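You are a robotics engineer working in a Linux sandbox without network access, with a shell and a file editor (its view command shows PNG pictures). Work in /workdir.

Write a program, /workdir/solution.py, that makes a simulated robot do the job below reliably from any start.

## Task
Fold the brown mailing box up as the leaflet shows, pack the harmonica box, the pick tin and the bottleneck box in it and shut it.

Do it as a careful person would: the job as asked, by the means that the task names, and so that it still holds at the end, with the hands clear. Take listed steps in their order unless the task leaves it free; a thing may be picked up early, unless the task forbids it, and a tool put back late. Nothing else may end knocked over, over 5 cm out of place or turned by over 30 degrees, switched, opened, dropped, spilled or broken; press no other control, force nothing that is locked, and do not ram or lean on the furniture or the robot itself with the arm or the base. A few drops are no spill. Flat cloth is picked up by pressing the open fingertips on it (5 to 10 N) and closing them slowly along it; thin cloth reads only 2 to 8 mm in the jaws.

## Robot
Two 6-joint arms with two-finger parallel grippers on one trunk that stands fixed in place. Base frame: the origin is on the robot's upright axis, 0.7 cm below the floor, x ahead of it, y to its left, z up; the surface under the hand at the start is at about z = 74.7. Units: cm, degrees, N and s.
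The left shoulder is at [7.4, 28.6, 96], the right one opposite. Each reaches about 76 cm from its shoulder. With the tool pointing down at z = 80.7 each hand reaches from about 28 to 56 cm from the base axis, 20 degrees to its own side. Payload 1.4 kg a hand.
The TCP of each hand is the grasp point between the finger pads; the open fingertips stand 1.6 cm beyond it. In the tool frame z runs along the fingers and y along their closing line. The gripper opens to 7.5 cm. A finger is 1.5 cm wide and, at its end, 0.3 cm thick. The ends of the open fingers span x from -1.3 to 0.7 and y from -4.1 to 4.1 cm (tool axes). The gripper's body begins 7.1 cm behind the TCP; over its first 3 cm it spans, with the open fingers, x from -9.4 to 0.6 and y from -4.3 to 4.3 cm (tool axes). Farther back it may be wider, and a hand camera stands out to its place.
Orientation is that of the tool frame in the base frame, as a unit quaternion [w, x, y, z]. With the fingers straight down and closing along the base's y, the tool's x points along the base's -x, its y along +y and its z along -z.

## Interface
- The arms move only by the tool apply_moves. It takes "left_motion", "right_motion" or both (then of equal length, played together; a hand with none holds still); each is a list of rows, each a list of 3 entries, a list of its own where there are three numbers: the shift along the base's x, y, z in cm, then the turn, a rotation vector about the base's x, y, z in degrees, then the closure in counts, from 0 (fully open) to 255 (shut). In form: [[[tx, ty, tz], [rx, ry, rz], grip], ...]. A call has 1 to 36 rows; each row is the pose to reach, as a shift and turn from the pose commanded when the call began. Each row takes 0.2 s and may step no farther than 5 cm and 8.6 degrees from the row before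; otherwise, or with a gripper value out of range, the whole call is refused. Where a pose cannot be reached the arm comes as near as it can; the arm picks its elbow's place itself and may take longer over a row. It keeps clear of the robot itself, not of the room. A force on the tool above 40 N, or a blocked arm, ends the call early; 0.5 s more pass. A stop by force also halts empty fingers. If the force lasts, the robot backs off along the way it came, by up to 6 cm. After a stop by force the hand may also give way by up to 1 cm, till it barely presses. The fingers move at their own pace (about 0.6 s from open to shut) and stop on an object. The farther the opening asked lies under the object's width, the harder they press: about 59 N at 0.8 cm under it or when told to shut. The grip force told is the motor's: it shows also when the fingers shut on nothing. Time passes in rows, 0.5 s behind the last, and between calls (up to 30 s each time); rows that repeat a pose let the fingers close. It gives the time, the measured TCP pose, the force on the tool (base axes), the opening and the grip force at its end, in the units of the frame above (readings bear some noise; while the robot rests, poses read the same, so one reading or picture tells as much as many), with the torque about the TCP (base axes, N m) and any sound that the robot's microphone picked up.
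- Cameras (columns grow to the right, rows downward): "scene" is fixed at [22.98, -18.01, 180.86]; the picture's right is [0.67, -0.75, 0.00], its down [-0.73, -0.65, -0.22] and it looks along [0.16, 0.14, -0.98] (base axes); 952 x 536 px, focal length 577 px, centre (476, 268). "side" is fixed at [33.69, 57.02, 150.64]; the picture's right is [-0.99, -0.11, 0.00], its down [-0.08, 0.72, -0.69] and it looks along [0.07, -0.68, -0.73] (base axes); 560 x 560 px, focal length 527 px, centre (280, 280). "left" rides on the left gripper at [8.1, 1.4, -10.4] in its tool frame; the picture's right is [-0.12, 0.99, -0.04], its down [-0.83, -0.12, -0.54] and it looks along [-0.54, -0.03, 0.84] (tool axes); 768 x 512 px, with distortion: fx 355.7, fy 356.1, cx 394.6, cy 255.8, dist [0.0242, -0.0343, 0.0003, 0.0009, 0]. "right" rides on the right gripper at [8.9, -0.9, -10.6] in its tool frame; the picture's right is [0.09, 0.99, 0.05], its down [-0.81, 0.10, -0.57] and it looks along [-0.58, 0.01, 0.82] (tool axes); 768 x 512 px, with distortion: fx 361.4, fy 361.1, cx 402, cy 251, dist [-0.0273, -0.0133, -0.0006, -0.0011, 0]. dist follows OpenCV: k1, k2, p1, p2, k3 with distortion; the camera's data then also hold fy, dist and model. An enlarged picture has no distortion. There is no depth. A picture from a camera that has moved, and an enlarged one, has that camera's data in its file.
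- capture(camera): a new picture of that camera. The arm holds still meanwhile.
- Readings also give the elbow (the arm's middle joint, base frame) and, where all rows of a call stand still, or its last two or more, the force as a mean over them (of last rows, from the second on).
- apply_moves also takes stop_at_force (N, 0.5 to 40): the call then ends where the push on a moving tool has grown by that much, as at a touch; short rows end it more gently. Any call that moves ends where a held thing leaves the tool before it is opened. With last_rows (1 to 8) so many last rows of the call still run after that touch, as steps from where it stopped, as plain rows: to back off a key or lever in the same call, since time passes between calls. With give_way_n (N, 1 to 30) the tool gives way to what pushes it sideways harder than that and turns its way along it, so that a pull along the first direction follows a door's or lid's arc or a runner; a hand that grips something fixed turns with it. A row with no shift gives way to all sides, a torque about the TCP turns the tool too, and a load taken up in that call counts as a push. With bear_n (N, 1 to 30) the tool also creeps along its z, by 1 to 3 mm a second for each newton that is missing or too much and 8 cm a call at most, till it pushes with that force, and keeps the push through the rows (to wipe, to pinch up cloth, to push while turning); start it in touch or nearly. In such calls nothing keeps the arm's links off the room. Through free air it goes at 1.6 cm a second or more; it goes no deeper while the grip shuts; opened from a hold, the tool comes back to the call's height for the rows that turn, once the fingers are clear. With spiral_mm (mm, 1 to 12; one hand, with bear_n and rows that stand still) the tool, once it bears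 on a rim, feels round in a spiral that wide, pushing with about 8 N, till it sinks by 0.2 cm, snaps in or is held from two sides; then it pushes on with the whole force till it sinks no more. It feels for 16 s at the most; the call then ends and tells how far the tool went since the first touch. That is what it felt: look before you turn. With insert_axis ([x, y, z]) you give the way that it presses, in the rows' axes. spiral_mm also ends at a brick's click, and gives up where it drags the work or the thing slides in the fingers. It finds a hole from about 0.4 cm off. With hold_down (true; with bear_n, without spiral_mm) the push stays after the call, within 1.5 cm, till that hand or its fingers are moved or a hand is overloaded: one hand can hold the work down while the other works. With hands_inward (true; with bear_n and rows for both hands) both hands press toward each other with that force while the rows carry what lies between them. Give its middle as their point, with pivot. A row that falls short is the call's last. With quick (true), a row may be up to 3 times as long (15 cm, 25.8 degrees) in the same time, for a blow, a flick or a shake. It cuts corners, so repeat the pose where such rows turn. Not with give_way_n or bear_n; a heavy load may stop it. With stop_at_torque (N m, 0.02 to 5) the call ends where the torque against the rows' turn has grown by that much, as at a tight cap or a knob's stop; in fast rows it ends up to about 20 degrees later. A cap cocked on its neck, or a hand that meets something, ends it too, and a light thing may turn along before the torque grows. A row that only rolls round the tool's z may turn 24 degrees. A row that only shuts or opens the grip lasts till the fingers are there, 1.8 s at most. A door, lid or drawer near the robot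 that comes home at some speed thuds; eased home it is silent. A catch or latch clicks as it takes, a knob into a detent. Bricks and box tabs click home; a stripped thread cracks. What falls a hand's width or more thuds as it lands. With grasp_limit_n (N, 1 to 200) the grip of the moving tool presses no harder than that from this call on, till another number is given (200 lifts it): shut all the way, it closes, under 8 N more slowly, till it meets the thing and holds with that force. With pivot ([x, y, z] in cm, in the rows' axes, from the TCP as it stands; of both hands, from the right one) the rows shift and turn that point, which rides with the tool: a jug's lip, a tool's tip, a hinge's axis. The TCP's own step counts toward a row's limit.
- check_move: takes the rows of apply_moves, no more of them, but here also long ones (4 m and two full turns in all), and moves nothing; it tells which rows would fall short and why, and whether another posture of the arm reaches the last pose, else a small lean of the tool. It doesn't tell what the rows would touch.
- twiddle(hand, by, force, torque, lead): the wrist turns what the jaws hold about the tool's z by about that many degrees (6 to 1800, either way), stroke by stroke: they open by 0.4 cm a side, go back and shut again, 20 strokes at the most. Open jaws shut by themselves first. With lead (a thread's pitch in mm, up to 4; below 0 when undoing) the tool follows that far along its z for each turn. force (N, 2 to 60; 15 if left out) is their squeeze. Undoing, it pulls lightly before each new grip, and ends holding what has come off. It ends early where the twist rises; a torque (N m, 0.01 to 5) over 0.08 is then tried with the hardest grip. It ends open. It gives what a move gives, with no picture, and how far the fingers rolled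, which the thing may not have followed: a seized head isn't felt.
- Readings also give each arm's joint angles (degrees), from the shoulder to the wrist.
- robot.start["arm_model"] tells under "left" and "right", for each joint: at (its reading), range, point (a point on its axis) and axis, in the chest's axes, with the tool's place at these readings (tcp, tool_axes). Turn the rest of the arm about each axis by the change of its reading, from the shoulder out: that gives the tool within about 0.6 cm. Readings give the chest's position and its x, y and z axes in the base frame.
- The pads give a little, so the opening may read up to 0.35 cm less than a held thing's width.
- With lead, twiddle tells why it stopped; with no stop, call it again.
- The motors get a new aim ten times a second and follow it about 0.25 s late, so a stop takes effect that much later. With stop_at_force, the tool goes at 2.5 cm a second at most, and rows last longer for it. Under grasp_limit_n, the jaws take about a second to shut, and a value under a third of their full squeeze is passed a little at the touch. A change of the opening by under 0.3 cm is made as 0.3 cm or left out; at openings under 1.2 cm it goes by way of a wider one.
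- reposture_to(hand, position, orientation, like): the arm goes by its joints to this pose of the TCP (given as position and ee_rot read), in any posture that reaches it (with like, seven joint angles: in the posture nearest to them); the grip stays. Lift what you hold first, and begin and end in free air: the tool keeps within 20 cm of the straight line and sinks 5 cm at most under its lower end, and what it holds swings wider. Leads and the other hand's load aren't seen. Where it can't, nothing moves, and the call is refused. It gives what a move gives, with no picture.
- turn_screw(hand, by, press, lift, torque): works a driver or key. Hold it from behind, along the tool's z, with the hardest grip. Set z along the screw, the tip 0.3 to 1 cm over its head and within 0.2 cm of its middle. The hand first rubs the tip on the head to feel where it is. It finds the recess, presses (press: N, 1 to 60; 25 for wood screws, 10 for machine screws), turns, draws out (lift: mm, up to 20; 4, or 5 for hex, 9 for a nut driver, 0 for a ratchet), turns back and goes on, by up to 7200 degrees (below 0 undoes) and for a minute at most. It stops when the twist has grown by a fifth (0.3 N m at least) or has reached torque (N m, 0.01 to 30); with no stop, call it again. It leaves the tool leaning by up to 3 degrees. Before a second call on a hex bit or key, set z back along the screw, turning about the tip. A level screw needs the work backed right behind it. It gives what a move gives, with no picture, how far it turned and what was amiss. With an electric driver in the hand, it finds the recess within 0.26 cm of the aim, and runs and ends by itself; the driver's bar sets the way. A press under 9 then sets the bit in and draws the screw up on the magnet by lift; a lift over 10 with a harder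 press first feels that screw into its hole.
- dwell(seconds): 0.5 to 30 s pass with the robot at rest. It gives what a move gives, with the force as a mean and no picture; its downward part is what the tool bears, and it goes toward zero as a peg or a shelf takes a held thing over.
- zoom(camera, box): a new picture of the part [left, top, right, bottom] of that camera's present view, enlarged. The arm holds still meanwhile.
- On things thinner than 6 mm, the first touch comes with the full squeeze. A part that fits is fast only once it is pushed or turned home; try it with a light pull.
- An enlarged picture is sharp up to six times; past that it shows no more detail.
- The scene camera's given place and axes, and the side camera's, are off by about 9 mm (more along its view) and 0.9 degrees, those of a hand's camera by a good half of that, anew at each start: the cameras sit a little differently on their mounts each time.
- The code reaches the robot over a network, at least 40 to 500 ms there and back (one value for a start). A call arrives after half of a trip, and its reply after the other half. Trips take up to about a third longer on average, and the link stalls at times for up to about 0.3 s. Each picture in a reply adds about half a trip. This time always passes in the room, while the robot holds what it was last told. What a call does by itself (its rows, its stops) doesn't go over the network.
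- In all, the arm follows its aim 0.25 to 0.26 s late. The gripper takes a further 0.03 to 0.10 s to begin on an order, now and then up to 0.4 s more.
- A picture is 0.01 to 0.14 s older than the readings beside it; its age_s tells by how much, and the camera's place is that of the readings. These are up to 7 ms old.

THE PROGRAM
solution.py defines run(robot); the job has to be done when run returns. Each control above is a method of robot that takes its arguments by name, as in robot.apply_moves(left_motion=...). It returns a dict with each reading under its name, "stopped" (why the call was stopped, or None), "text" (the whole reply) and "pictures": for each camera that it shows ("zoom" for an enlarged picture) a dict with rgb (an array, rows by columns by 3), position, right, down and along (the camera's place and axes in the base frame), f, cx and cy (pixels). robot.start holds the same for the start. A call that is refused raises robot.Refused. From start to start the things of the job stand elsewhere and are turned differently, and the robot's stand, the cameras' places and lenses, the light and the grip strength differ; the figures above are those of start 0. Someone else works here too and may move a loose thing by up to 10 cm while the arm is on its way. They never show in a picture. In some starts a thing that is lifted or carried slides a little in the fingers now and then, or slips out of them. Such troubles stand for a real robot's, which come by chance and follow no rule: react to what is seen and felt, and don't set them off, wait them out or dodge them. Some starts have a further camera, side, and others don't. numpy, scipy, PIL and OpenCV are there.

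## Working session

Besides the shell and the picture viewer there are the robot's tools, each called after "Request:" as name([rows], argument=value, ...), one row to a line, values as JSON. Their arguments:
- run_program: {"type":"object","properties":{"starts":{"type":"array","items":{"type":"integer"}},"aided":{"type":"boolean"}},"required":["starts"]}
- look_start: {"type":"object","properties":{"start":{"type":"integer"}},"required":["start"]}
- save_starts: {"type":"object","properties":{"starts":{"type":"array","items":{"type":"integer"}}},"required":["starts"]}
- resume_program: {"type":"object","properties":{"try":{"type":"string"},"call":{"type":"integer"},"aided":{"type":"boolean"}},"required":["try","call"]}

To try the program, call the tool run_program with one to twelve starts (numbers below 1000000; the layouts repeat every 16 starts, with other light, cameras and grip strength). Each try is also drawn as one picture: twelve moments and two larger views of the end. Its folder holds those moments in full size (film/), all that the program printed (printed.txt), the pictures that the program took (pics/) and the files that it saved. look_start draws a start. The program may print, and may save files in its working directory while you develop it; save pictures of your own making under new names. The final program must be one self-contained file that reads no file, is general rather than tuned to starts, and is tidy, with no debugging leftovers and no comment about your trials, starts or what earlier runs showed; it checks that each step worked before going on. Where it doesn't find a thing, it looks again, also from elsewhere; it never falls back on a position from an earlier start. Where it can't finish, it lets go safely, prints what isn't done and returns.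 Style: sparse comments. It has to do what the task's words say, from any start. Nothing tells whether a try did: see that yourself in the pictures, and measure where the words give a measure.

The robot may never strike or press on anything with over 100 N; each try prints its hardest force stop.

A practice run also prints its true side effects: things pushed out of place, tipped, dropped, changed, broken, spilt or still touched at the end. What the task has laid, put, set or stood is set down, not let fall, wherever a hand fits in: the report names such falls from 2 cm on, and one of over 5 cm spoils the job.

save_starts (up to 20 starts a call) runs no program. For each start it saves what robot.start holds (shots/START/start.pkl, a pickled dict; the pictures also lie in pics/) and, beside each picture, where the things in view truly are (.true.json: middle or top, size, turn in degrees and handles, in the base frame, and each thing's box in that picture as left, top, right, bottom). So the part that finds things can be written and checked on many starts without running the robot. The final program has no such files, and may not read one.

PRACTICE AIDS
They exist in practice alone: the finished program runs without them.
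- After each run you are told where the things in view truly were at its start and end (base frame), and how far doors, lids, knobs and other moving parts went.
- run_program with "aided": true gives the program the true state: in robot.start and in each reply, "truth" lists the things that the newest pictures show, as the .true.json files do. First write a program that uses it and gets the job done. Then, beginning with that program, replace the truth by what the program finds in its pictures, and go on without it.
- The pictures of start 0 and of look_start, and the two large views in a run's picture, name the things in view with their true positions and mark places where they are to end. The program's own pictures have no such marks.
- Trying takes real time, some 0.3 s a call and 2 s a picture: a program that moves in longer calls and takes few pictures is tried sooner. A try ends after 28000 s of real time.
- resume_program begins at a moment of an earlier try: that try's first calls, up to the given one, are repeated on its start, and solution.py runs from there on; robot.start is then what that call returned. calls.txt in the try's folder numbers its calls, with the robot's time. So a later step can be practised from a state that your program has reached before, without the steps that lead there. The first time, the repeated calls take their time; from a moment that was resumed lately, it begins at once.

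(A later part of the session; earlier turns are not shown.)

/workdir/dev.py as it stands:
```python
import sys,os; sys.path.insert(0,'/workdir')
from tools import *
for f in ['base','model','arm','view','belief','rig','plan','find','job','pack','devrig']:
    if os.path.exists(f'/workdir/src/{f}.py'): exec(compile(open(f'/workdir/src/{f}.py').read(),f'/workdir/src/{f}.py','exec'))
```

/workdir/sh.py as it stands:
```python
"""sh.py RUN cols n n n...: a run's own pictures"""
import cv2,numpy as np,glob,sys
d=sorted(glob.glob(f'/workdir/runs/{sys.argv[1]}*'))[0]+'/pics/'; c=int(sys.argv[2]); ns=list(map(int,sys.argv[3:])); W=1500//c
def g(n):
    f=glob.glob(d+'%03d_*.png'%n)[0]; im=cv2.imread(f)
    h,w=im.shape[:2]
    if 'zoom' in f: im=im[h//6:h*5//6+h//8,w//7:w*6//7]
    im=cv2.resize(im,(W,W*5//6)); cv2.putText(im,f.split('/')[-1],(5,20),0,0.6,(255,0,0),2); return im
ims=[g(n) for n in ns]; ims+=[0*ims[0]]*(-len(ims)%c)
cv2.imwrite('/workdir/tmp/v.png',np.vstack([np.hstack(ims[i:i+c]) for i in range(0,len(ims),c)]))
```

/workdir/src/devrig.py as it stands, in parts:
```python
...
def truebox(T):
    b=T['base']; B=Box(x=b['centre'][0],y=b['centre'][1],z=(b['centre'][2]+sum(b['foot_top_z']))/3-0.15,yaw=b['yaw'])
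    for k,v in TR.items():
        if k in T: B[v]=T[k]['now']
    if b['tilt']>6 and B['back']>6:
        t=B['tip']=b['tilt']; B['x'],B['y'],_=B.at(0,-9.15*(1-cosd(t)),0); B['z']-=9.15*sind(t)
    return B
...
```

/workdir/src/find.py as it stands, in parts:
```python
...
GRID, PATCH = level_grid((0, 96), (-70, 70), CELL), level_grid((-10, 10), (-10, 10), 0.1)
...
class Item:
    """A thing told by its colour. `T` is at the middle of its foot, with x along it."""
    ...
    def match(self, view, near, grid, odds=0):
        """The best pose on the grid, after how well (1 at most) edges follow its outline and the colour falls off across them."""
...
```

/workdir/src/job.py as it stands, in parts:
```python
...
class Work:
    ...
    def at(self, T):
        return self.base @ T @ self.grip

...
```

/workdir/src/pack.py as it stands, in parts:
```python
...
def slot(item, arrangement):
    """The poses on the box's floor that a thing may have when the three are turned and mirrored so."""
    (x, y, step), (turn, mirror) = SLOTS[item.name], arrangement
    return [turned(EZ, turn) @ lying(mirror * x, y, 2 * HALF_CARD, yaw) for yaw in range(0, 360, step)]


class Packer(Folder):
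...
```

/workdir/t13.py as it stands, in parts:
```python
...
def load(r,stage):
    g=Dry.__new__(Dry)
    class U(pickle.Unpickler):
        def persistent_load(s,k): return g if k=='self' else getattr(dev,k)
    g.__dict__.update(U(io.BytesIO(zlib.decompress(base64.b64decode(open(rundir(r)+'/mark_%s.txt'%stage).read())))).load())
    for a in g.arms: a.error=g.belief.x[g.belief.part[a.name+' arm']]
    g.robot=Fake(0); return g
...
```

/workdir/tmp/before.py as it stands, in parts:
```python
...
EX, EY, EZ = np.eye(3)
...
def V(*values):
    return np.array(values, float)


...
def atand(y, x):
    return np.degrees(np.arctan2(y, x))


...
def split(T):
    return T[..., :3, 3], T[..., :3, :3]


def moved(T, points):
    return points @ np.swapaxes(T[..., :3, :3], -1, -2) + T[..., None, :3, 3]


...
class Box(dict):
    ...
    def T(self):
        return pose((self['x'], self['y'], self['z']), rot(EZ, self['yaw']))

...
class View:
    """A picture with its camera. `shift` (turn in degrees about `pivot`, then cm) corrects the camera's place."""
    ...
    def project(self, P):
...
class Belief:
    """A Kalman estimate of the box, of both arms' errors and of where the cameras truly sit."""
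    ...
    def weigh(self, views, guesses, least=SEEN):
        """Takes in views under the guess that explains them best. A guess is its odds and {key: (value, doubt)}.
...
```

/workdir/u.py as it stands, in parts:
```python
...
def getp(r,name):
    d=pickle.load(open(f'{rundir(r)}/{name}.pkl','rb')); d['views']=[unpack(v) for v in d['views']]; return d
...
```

```bash
cd /workdir && for d in runs/100_* runs/09[0-8]_*; do [ -f $d/long.txt ] && grep -hE "\] (break_crease W|stand_up W|overbend W|pack|carry|lay_lid|draw|change)" $d/long.txt | grep -E "FL=" | sed -E 's/\| L[^|]*//; s/box [^A-Z]*//; s/ERR\([^)]*\)//' | sed "s/^/${d##*/} /"; done | grep -v "S-=" | cut -c1-130; echo; grep -h "stand_up FL" runs/100_*/log.txt runs/095*/log.txt | grep -o "FL=[0-9()]*" | tr '\n' ' '; echo;  grep -h "overbend S" runs/100_*/log.txt runs/095*/log.txt | grep -o "S.=[0-9()]*" | sort -t= -k2 | tr '\n' ' '; echo; grep -h "overbend S" runs/100_*/long.txt | grep -E "S.=1[2-6][0-9]" | sed -E 's/.*(S.=1[0-9]+)[^|]*\| .\[-?([0-9.]*) [^ ]* ([-0-9.]*)\].* (w.*)/\1 \2 \3 \4;/' | sort -t= -k2 | tr '\n' ' '; echo; for d in runs/100_* runs/095_*; do grep -hE "\] (lift_back|raise_back|break_crease [WF]|stand_up [WF]|overbend W|pack|carry|lay_lid|draw|change|fold_wings)" $d/long.txt | awk -F'[][]' -v m=$(grep "MARK fold_front" $d/log.txt | cut -d' ' -f3) '$2>m' | grep -oE " S.=[0-9]+" | tr -d '\n'; echo -n ';'; done
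```

```text
093_start65 [386] break_crease W+:  W+=37 FL=52 | R[10.0 22.8 1.4] F[4 1 25] w3.9
093_start65 [387] break_crease W+:  W+=14 FL=48 | R[11.0 22.7 2.6] F[5 0 4] w7.5
095_start83 [478] break_crease W+:  W+=17 FL=52 | R[10.9 22.6 3.0] F[-0 1 1] w7.5

FL=55 FL=55 FL=55 FL=55 FL=56 FL=55 FL=56 FL=55 FL=56 FL=56 FL=56 FL=56 FL=55 FL=54 FL=56 FL=55 FL=55 FL=55 FL=55 FL=56 FL=55 FL=54 FL=55 FL=56 
S+=80 S+=80 S+=80 S+=80 S+=81 S+=81 S+=81 S+=82 S+=82 S+=83 S+=83 S+=83 S+=83 S+=83 S+=83 S-=83 S-=83 S+=84 S+=84 S+=84 S+=84 S+=84 S+=84 S-=84 S-=84 S-=84 S-=84 S-=84 S-=84 S-=84 S-=84 S-=84 S-=84 S-=84 S+=85 S+=85 S-=85 S-=85 S-=85 S-=85 S-=85 S+=86 S-=86 S-=86 S-=86 S-=87 S-=87 S-=88 
S+=134 5.6 0.7 w2.9; S+=135 5.6 1.0 w2.9; S+=135 5.8 1.0 w2.8; S+=135 5.9 0.7 w2.8; S+=136 5.7 0.9 w2.8; S+=137 5.8 1.0 w2.8; S+=139 5.1 1.2 w3.0; S+=139 5.3 1.3 w2.9; S+=140 5.1 1.2 w2.9; S+=140 5.1 1.3 w2.9; S-=140 5.3 1.0 w2.8; S+=141 5.1 1.3 w2.9; S-=141 5.2 1.0 w2.9; S-=142 4.8 0.5 w2.9; S-=142 4.8 1.1 w3.1; S-=142 5.1 0.8 w2.9; S-=142 5.1 1.3 w3.0; S-=142 5.2 0.8 w2.8; S-=142 5.2 1.0 w2.8; S-=142 5.2 1.2 w2.8; S-=143 4.8 0.4 w2.9; S-=143 4.8 0.6 w3.0; S-=143 4.8 0.8 w2.9; S+=143 5.0 1.5 w2.9; 
;;;;;;;;;;;;;;;;; S+=91;;;;;;;
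```

```bash
cd /workdir && ls runs/101_start3259/pics | grep png | awk -F_ '$1>=404 && $1<=440' | tr '\n' ' '; python3 sh.py 101_start3259 3 407 410 421 422 426 436; awk '$1>=372 && $1<=400' runs/101_start3259/calls.txt | tr '\n' ';'
```

```text
404_left.png 406_zoom.png 407_zoom.png 408_left.png 410_right.png 420_zoom.png 421_zoom.png 422_right.png 424_right.png 425_zoom.png 426_zoom.png 427_right.png 428_right.png 435_zoom.png 436_zoom.png 437_right.png 440_right.png 372 715.8 s apply_moves;373 716.9 s apply_moves;374 717.0 s zoom;375 717.0 s zoom;376 717.1 s capture;377 730.8 s apply_moves;378 730.8 s capture;379 731.0 s zoom;380 731.1 s zoom;381 731.1 s capture;382 733.1 s capture;383 734.0 s apply_moves;384 737.8 s apply_moves;385 739.8 s apply_moves;386 744.3 s apply_moves;387 746.3 s apply_moves;388 747.1 s apply_moves;389 747.1 s zoom;390 747.2 s zoom;391 747.3 s capture;392 756.8 s apply_moves;393 756.9 s capture;394 757.8 s apply_moves;395 761.3 s apply_moves;396 763.3 s apply_moves;397 767.7 s apply_moves;398 769.7 s apply_moves;399 770.4 s apply_moves;400 770.5 s zoom;
```

View /workdir/tmp/v.png

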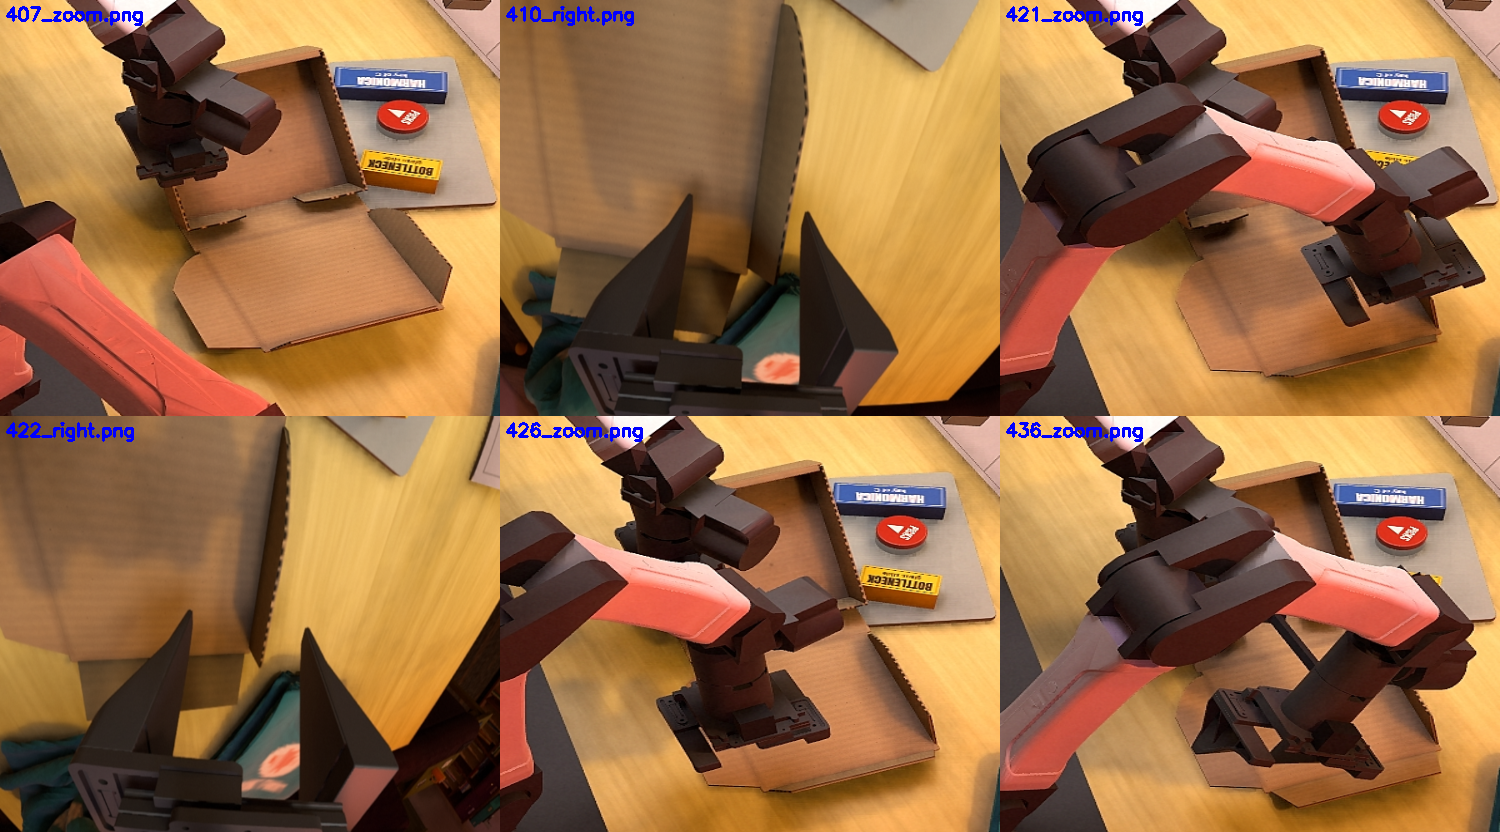

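```bash
cd /workdir && cat u.py | head -40; cat > t25.py <<'E'
from u import *
import glob,multiprocessing as mp
ITEMS=lambda:[Item('harmonica box', (11, 3.45, 2.5), (-0.3, -1)), Item('pick tin', (5.25, 5.25, 2.2), (1, -0.3)),Item('bottleneck box', (7.2, 3, 3), (-0.6, 1))]
def one(r):
    out=[]
    for s in pickle.load(open(r+'/shots.pkl','rb')):
        if not s['tag'].startswith('pack ') or s['cam'] not in('left','right') or not os.path.exists(r+'/f%04d.pkl'%s['n']): continue
        d=getp(r.split('/')[-1],'f%04d'%s['n']); it=[i for i in ITEMS() if i.name[:4]==s['tag'][5:9]][0]; t=d['truth'].get(it.name); T=truebox(d['truth'])
        if not t or t['foot_top_z'][0]<T['z']+4: continue
        b=Belief(); b.x[:],b.C=d['before'][0].copy(),d['before'][1].copy(); b.weigh(d['views'],d['a'][0]); B=b.box
        true=inv(T.T)@V(*t['centre'][:2],t['centre'][2]-it.size[2]/2,1)
        sl=min((slot(it,a)[0][:3,3] for a in Packer.arrangements),key=lambda p:norm((p-true[:3])[:2]))
        near=B.at(*(sl+7.5*EZ)); v=d['views'][-1]
        sc,M=it.match(v,near,PATCH+near,-np.maximum(norm(PATCH[...,:2],axis=-1)-2.5,0)); got=(inv(B.T)@M)[:3,3]
        im=v.rgb[:,:,::-1].copy(); cv2.polylines(im,[cv2.convexHull(np.int32(v.project(moved(M,it.corners))))],True,(0,255,0),2)
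        out.append((r.split('/')[-1],it.name[:4],sc,true[:3]-sl-7.5*EZ,(got-true[:3])[:2],t['tilt'],cv2.resize(im[:400,184:584],(150,150))))
    return out
if __name__=='__main__':
    R=sum(mp.Pool().map(one,sorted(glob.glob('/workdir/runs/100_*')+glob.glob('/workdir/runs/095_*'))),[])
    R.sort(key=lambda r:r[1])
    for r in R: print(r[0][-4:],r[1][0],'%.2f'%r[2],'off %.1f z%+.1f'%(norm(r[3][:2]),r[3][2]),'err %.1f'%norm(r[4]),'t%d'%r[5],end='; ')
    ims=[r[-1] for r in R]; ims+=[0*ims[0]]*(-len(ims)%10)
    cv2.imwrite('/workdir/tmp/v.png',np.vstack([np.hstack(ims[i:i+10]) for i in range(0,len(ims),10)]))
E
time ./py t25.py
```

```text
from dev import *
import os
def unpack(d):
    v=View.__new__(View); v.__dict__.update(d['view']); v.rgb=cv2.imdecode(d['rgb'],1); v.free=cv2.imdecode(d['free'],0)
    log=np.log(cv2.GaussianBlur(v.rgb.astype(np.float32),(0,0),0.7)+12); v.tones=log@np.float32([[1/3,1.4,0.5],[1/3,-1.4,0.5],[1/3,0,-1.0]]); return v
def rundir(r): return f'/workdir/runs/{r}' if os.path.isdir(f'/workdir/runs/{r}') else sorted(glob.glob(f'/workdir/runs/{r}*'))[0]
def getp(r,name):
    d=pickle.load(open(f'{rundir(r)}/{name}.pkl','rb')); d['views']=[unpack(v) for v in d['views']]; return d
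def topview(g,boxes=(),k=5):
    im=np.full((90*k,130*k,3),255,np.uint8); px=lambda P:np.int32(np.stack([(65-P[...,1])*k,(90-P[...,0])*k],-1))
    G=np.stack(np.meshgrid(90-np.arange(90*k)/k,65-np.arange(130*k)/k,indexing='ij'),-1)
    im[g.table.beside(G)<0]=(200,225,240)
    for p in g.things.values(): im[p.beside(G)<0]=im[p.beside(G)<0]*0.7
    for s in(1,-1): cv2.circle(im,tuple(map(int,px(V(6,30*s)))),52*k,(0,0,0),1); cv2.circle(im,tuple(map(int,px(V(6,30*s)))),3*k,(0,0,0),-1)
    cv2.rectangle(im,tuple(map(int,px(V(14,41)))),tuple(map(int,px(V(-14,-41)))),(0,0,0))
    for i,b in enumerate(boxes):
        col=[(0,0,255),(0,140,0),(255,0,0),(200,0,200),(0,140,255),(120,120,0),(0,0,0)][i%7]
        for n in (NAMES if i==0 else ['floor','lid']): cv2.polylines(im,[px(moved(b.T,np.c_[PANELS[n].outline,0*PANELS[n].outline[:,0]]))],True,col,1)
    return im
rt80 b 0.37 off 0.1 z-0.4 err 0.8 t7; rt82 b 0.35 off 0.3 z-0.6 err 0.3 t11; rt83 b 0.36 off 0.2 z-0.6 err 2.5 t1; rt85 b 0.37 off 0.2 z-0.3 err 0.2 t1; rt86 b 0.20 off 0.6 z-0.8 err 3.0 t1; rt87 b 0.32 off 0.4 z-0.1 err 1.3 t12; rt89 b 0.26 off 0.2 z-0.6 err 2.7 t7; rt91 b 0.37 off 0.5 z-0.8 err 0.7 t10; rt92 b 0.34 off 0.4 z-1.4 err 1.3 t12; rt93 b 0.27 off 0.2 z-0.6 err 2.2 t12; rt94 b 0.28 off 0.2 z-0.7 err 1.7 t10; rt95 b 0.28 off 1.1 z-1.2 err 2.8 t10; t103 b 0.25 off 0.4 z-0.8 err 2.0 t12; t105 b 0.30 off 1.0 z-0.2 err 1.7 t1; t107 b 0.37 off 0.5 z-0.8 err 0.6 t9; t111 b 0.43 off 0.4 z-0.7 err 2.3 t8; t115 b 0.24 off 0.4 z-0.5 err 2.0 t0; t131 b 0.49 off 0.2 z-0.9 err 2.7 t1; t147 b 0.37 off 0.4 z-0.9 err 2.2 t1; t163 b 0.47 off 0.1 z-0.5 err 2.2 t1; 1651 b 0.36 off 0.1 z-0.6 err 2.6 t1; 1702 b 0.22 off 0.6 z-0.5 err 2.6 t1; 1790 b 0.25 off 1.0 z-0.9 err 3.0 t10; rt99 b 0.44 off 0.3 z-1.1 err 0.4 t1; rt80 h 0.34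 off 0.6 z-1.2 err 1.9 t1; rt82 h 0.27 off 0.3 z-2.1 err 2.0 t9; rt83 h 0.46 off 0.2 z-0.3 err 0.6 t0; rt85 h 0.32 off 0.5 z-1.2 err 1.0 t8; rt86 h 0.32 off 0.9 z-0.6 err 1.3 t1; rt87 h 0.33 off 0.4 z-2.0 err 2.3 t10; rt89 h 0.35 off 0.2 z-1.2 err 0.8 t1; rt91 h 0.30 off 0.7 z-2.0 err 1.1 t15; rt92 h 0.36 off 0.4 z-1.3 err 1.1 t2; rt93 h 0.26 off 1.0 z-0.9 err 2.3 t9; rt94 h 0.34 off 0.3 z-0.4 err 2.3 t1; rt95 h 0.26 off 0.3 z-1.1 err 0.8 t2; t103 h 0.35 off 0.7 z-1.9 err 2.8 t11; t105 h 0.31 off 0.8 z-1.5 err 2.1 t3; t107 h 0.31 off 0.5 z-1.9 err 2.5 t4; t111 h 0.30 off 0.4 z-1.0 err 0.8 t2; t115 h 0.40 off 0.3 z-0.9 err 1.6 t1; t131 h 0.34 off 0.5 z-0.5 err 2.9 t1; t147 h 0.56 off 0.3 z-0.2 err 0.5 t1; t163 h 0.50 off 0.3 z-0.2 err 0.4 t1; 1651 h 0.45 off 0.3 z-0.2 err 0.6 t1; 1702 h 0.34 off 0.5 z-1.2 err 2.6 t2; 1790 h 0.32 off 0.5 z-0.5 err 1.0 t6; rt99 h 0.38 off 0.1 z-1.0 err 2.3 t1; rt80 p 0.51 off 0.3 z-0.5 err 0.7 t1; rt82 p 0.21 off 0.9 z-0.6 err 2.8 t1; rt83 p 0.28 off 0.3 z-0.7 err 1.2 t1; rt85 p 0.20 off 0.2 z-1.3 err 2.5 t1; rt86 p 0.18 off 0.3 z-1.5 err 1.8 t1; rt87 p 0.10 off 0.2 z-1.0 err 2.7 t1; rt89 p 0.14 off 0.2 z-0.5 err 2.3 t1; rt91 p 0.22 off 0.3 z-0.7 err 1.2 t1; rt92 p 0.18 off 0.6 z-0.7 err 1.9 t1; rt93 p 0.26 off 0.8 z-1.3 err 2.1 t1; rt94 p 0.21 off 0.1 z-0.6 err 1.1 t1; rt95 p 0.50 off 0.4 z-0.0 err 0.1 t0; t103 p 0.13 off 0.2 z-0.8 err 2.3 t1; t105 p 0.24 off 0.3 z-0.8 err 2.2 t1; t107 p 0.18 off 0.3 z-1.0 err 1.5 t1; t111 p 0.34 off 0.4 z-0.8 err 2.3 t2; t115 p 0.40 off 0.2 z-0.4 err 0.1 t1; t131 p 0.38 off 0.5 z-0.5 err 0.9 t0; t147 p 0.24 off 0.0 z-0.7 err 0.9 t1; t163 p 0.29 off 0.1 z-0.8 err 2.5 t1; 1651 p 0.15 off 0.2 z-0.8 err 2.7 t1; 1702 p 0.14 off 0.2 z-1.4 err 1.8 t1; 1790 p 0.10 off 0.2 z-1.4 err 2.3 t2; rt99 p 0.16 off 0.3 z-0.8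 err 2.7 t1; 
real	0m34.019s
user	1m0.760s
sys	0m4.103s
```

View /workdir/tmp/v.png

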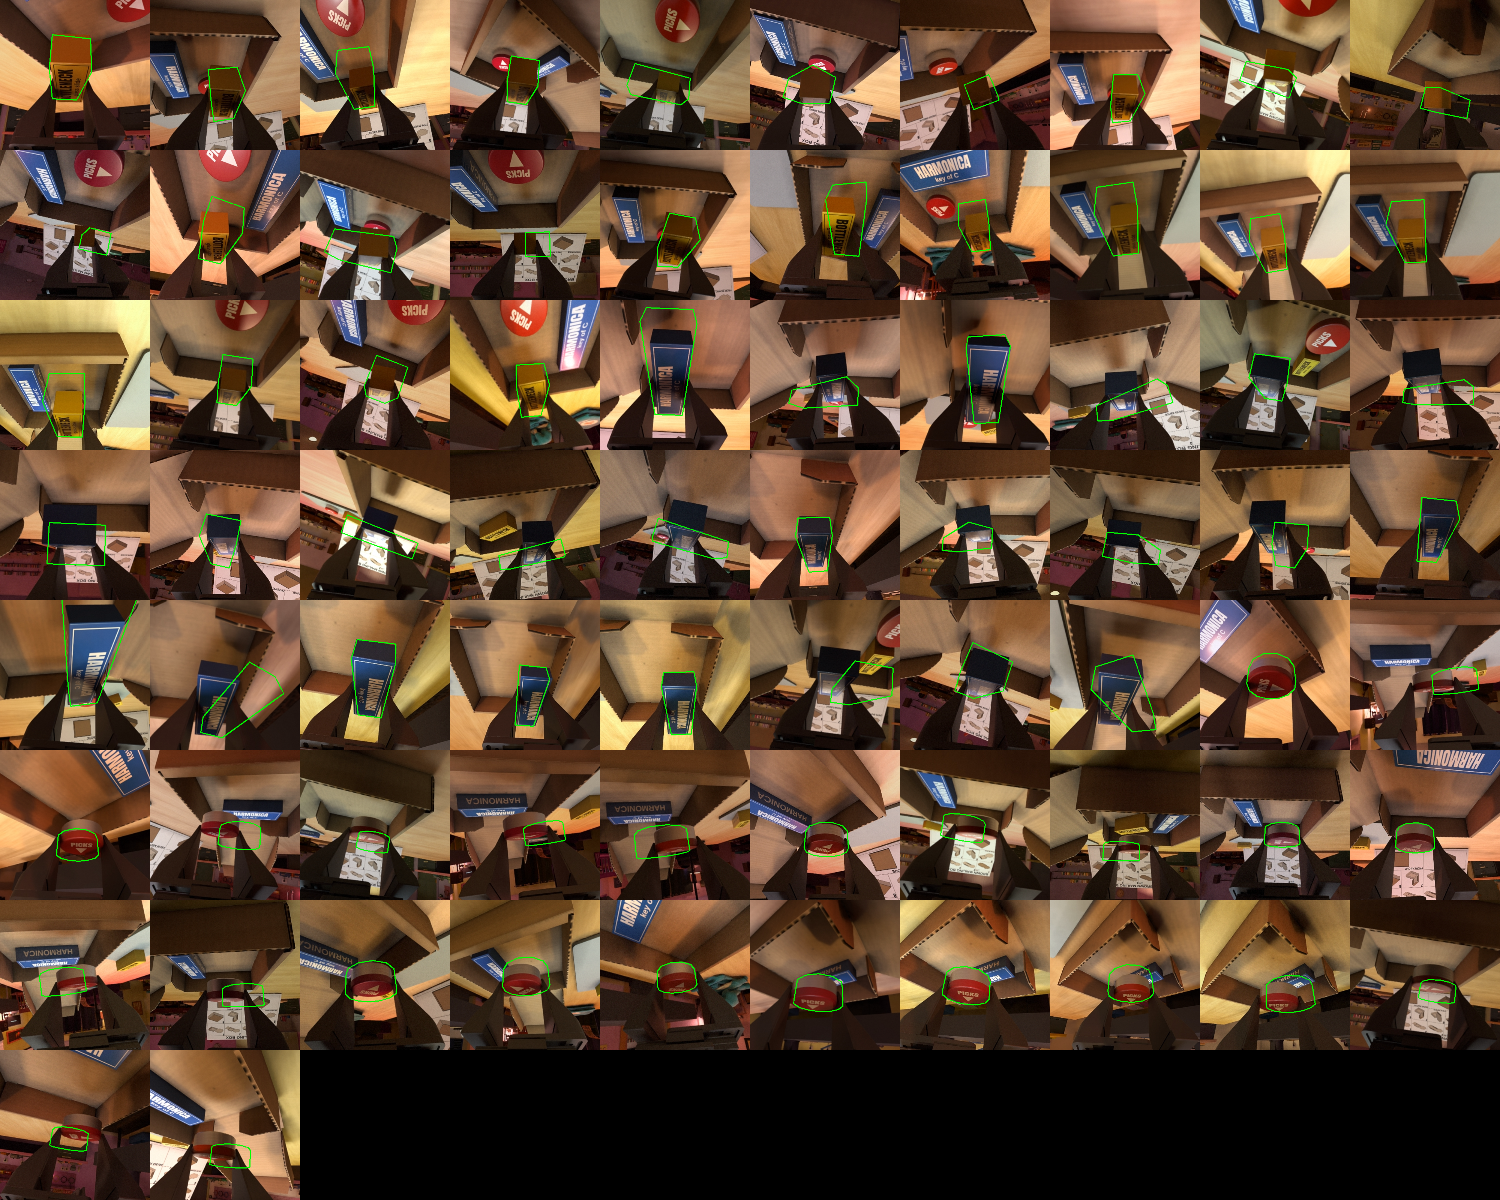

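```bash
cd /workdir && ls runs/101_start3259/pics | grep png | awk -F_ '$1>=633 && $1<=690' | sed 's/.png//' | tr '\n' ' '; awk '$1>=586 && $1<=632' runs/101_start3259/calls.txt | sed 's/ s / /; s/apply_moves/mv/' | tr '\n' ';'
```

```text
633_zoom 634_zoom 635_left 638_right 639_zoom 644_zoom 645_zoom 646_left 648_left 649_zoom 654_zoom 655_zoom 656_left 660_right 661_zoom 666_zoom 667_zoom 668_left 670_left 671_zoom 676_zoom 677_zoom 678_left 680_left 681_zoom 689_zoom 690_zoom 586 1132.8 mv;587 1133.6 mv;588 1138.2 mv;589 1142.4 mv;590 1142.5 zoom;591 1142.5 zoom;592 1142.6 capture;593 1145.3 mv;594 1145.4 capture;595 1146.4 zoom;596 1148.1 mv;597 1148.9 mv;598 1154.1 mv;599 1158.4 mv;600 1158.4 zoom;601 1158.5 zoom;602 1158.6 capture;603 1164.0 mv;604 1168.6 mv;605 1168.6 capture;606 1169.7 zoom;607 1171.5 mv;608 1172.3 mv;609 1177.1 mv;610 1181.3 mv;611 1181.4 zoom;612 1181.5 zoom;613 1181.6 capture;614 1184.4 mv;615 1184.5 capture;616 1185.6 zoom;617 1187.3 mv;618 1188.1 mv;619 1193.3 mv;620 1197.6 mv;621 1197.6 zoom;622 1197.7 zoom;623 1197.8 capture;624 1200.5 mv;625 1200.6 capture;626 1201.7 zoom;627 1203.8 mv;628 1204.6 mv;629 1205.4 mv;630 1206.7 mv;631 1210.7 mv;632 1212.3 mv;
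```

```bash
cd /workdir && cat > t26.py <<'E'
from dev import *
import json,glob
def pic(n):
    f=glob.glob('/workdir/runs/101_start3259/pics/%03d_*.png'%n)[0]
    j=json.load(open(f[:-3]+'json')); j['rgb']=cv2.imread(f)[:,:,::-1].copy(); return View(j)
ims=[]
for it,near,ns in ((Item('bottleneck box', (7.2, 3, 3), (-0.6, 1)),V(52.3,-3.9,75.3),(571,572,638,639,648,649,660,661,670,671,680,681)),):
  for n in ns:
    v=pic(n); s0,T0=it.match(v,near,GRID,-norm((GRID-near)[...,:2],axis=-1)/100); p=V(*T0[:2,3],75.3); s,T=it.match(v,p,PATCH+p)
    print(n,'%.2f %.2f'%(s0,s),T[:2,3],'%.0f'%atand(T[1,0],T[0,0]))
    im=v.rgb[:,:,::-1].copy(); cv2.polylines(im,[cv2.convexHull(np.int32(v.project(moved(T,it.corners))))],True,(0,255,0),2); ims.append(cv2.resize(im,(375,280)))
cv2.imwrite('/workdir/tmp/v.png',np.vstack([np.hstack(ims[i:i+4]) for i in range(0,len(ims),4)]))
E
./py t26.py
```

```text
571 0.84 0.88 [51.9 -3.5] 151
572 0.79 0.84 [51.4 -5.1] 153
638 0.71 0.76 [51.6 -4.6] 153
639 0.62 0.65 [51.4 -4.3] 162
648 0.69 0.78 [51.7 -3.5] 146
649 0.59 0.62 [51.5 -4.3] 162
660 0.69 0.75 [51.7 -4.6] 151
661 0.60 0.63 [51.4 -4.3] 162
670 0.72 0.79 [51.9 -3.4] 146
671 0.58 0.63 [51.4 -4.3] 162
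680 0.71 0.82 [52.2 -3.3] 148
681 0.56 0.60 [51.3 -4.5] 166
```

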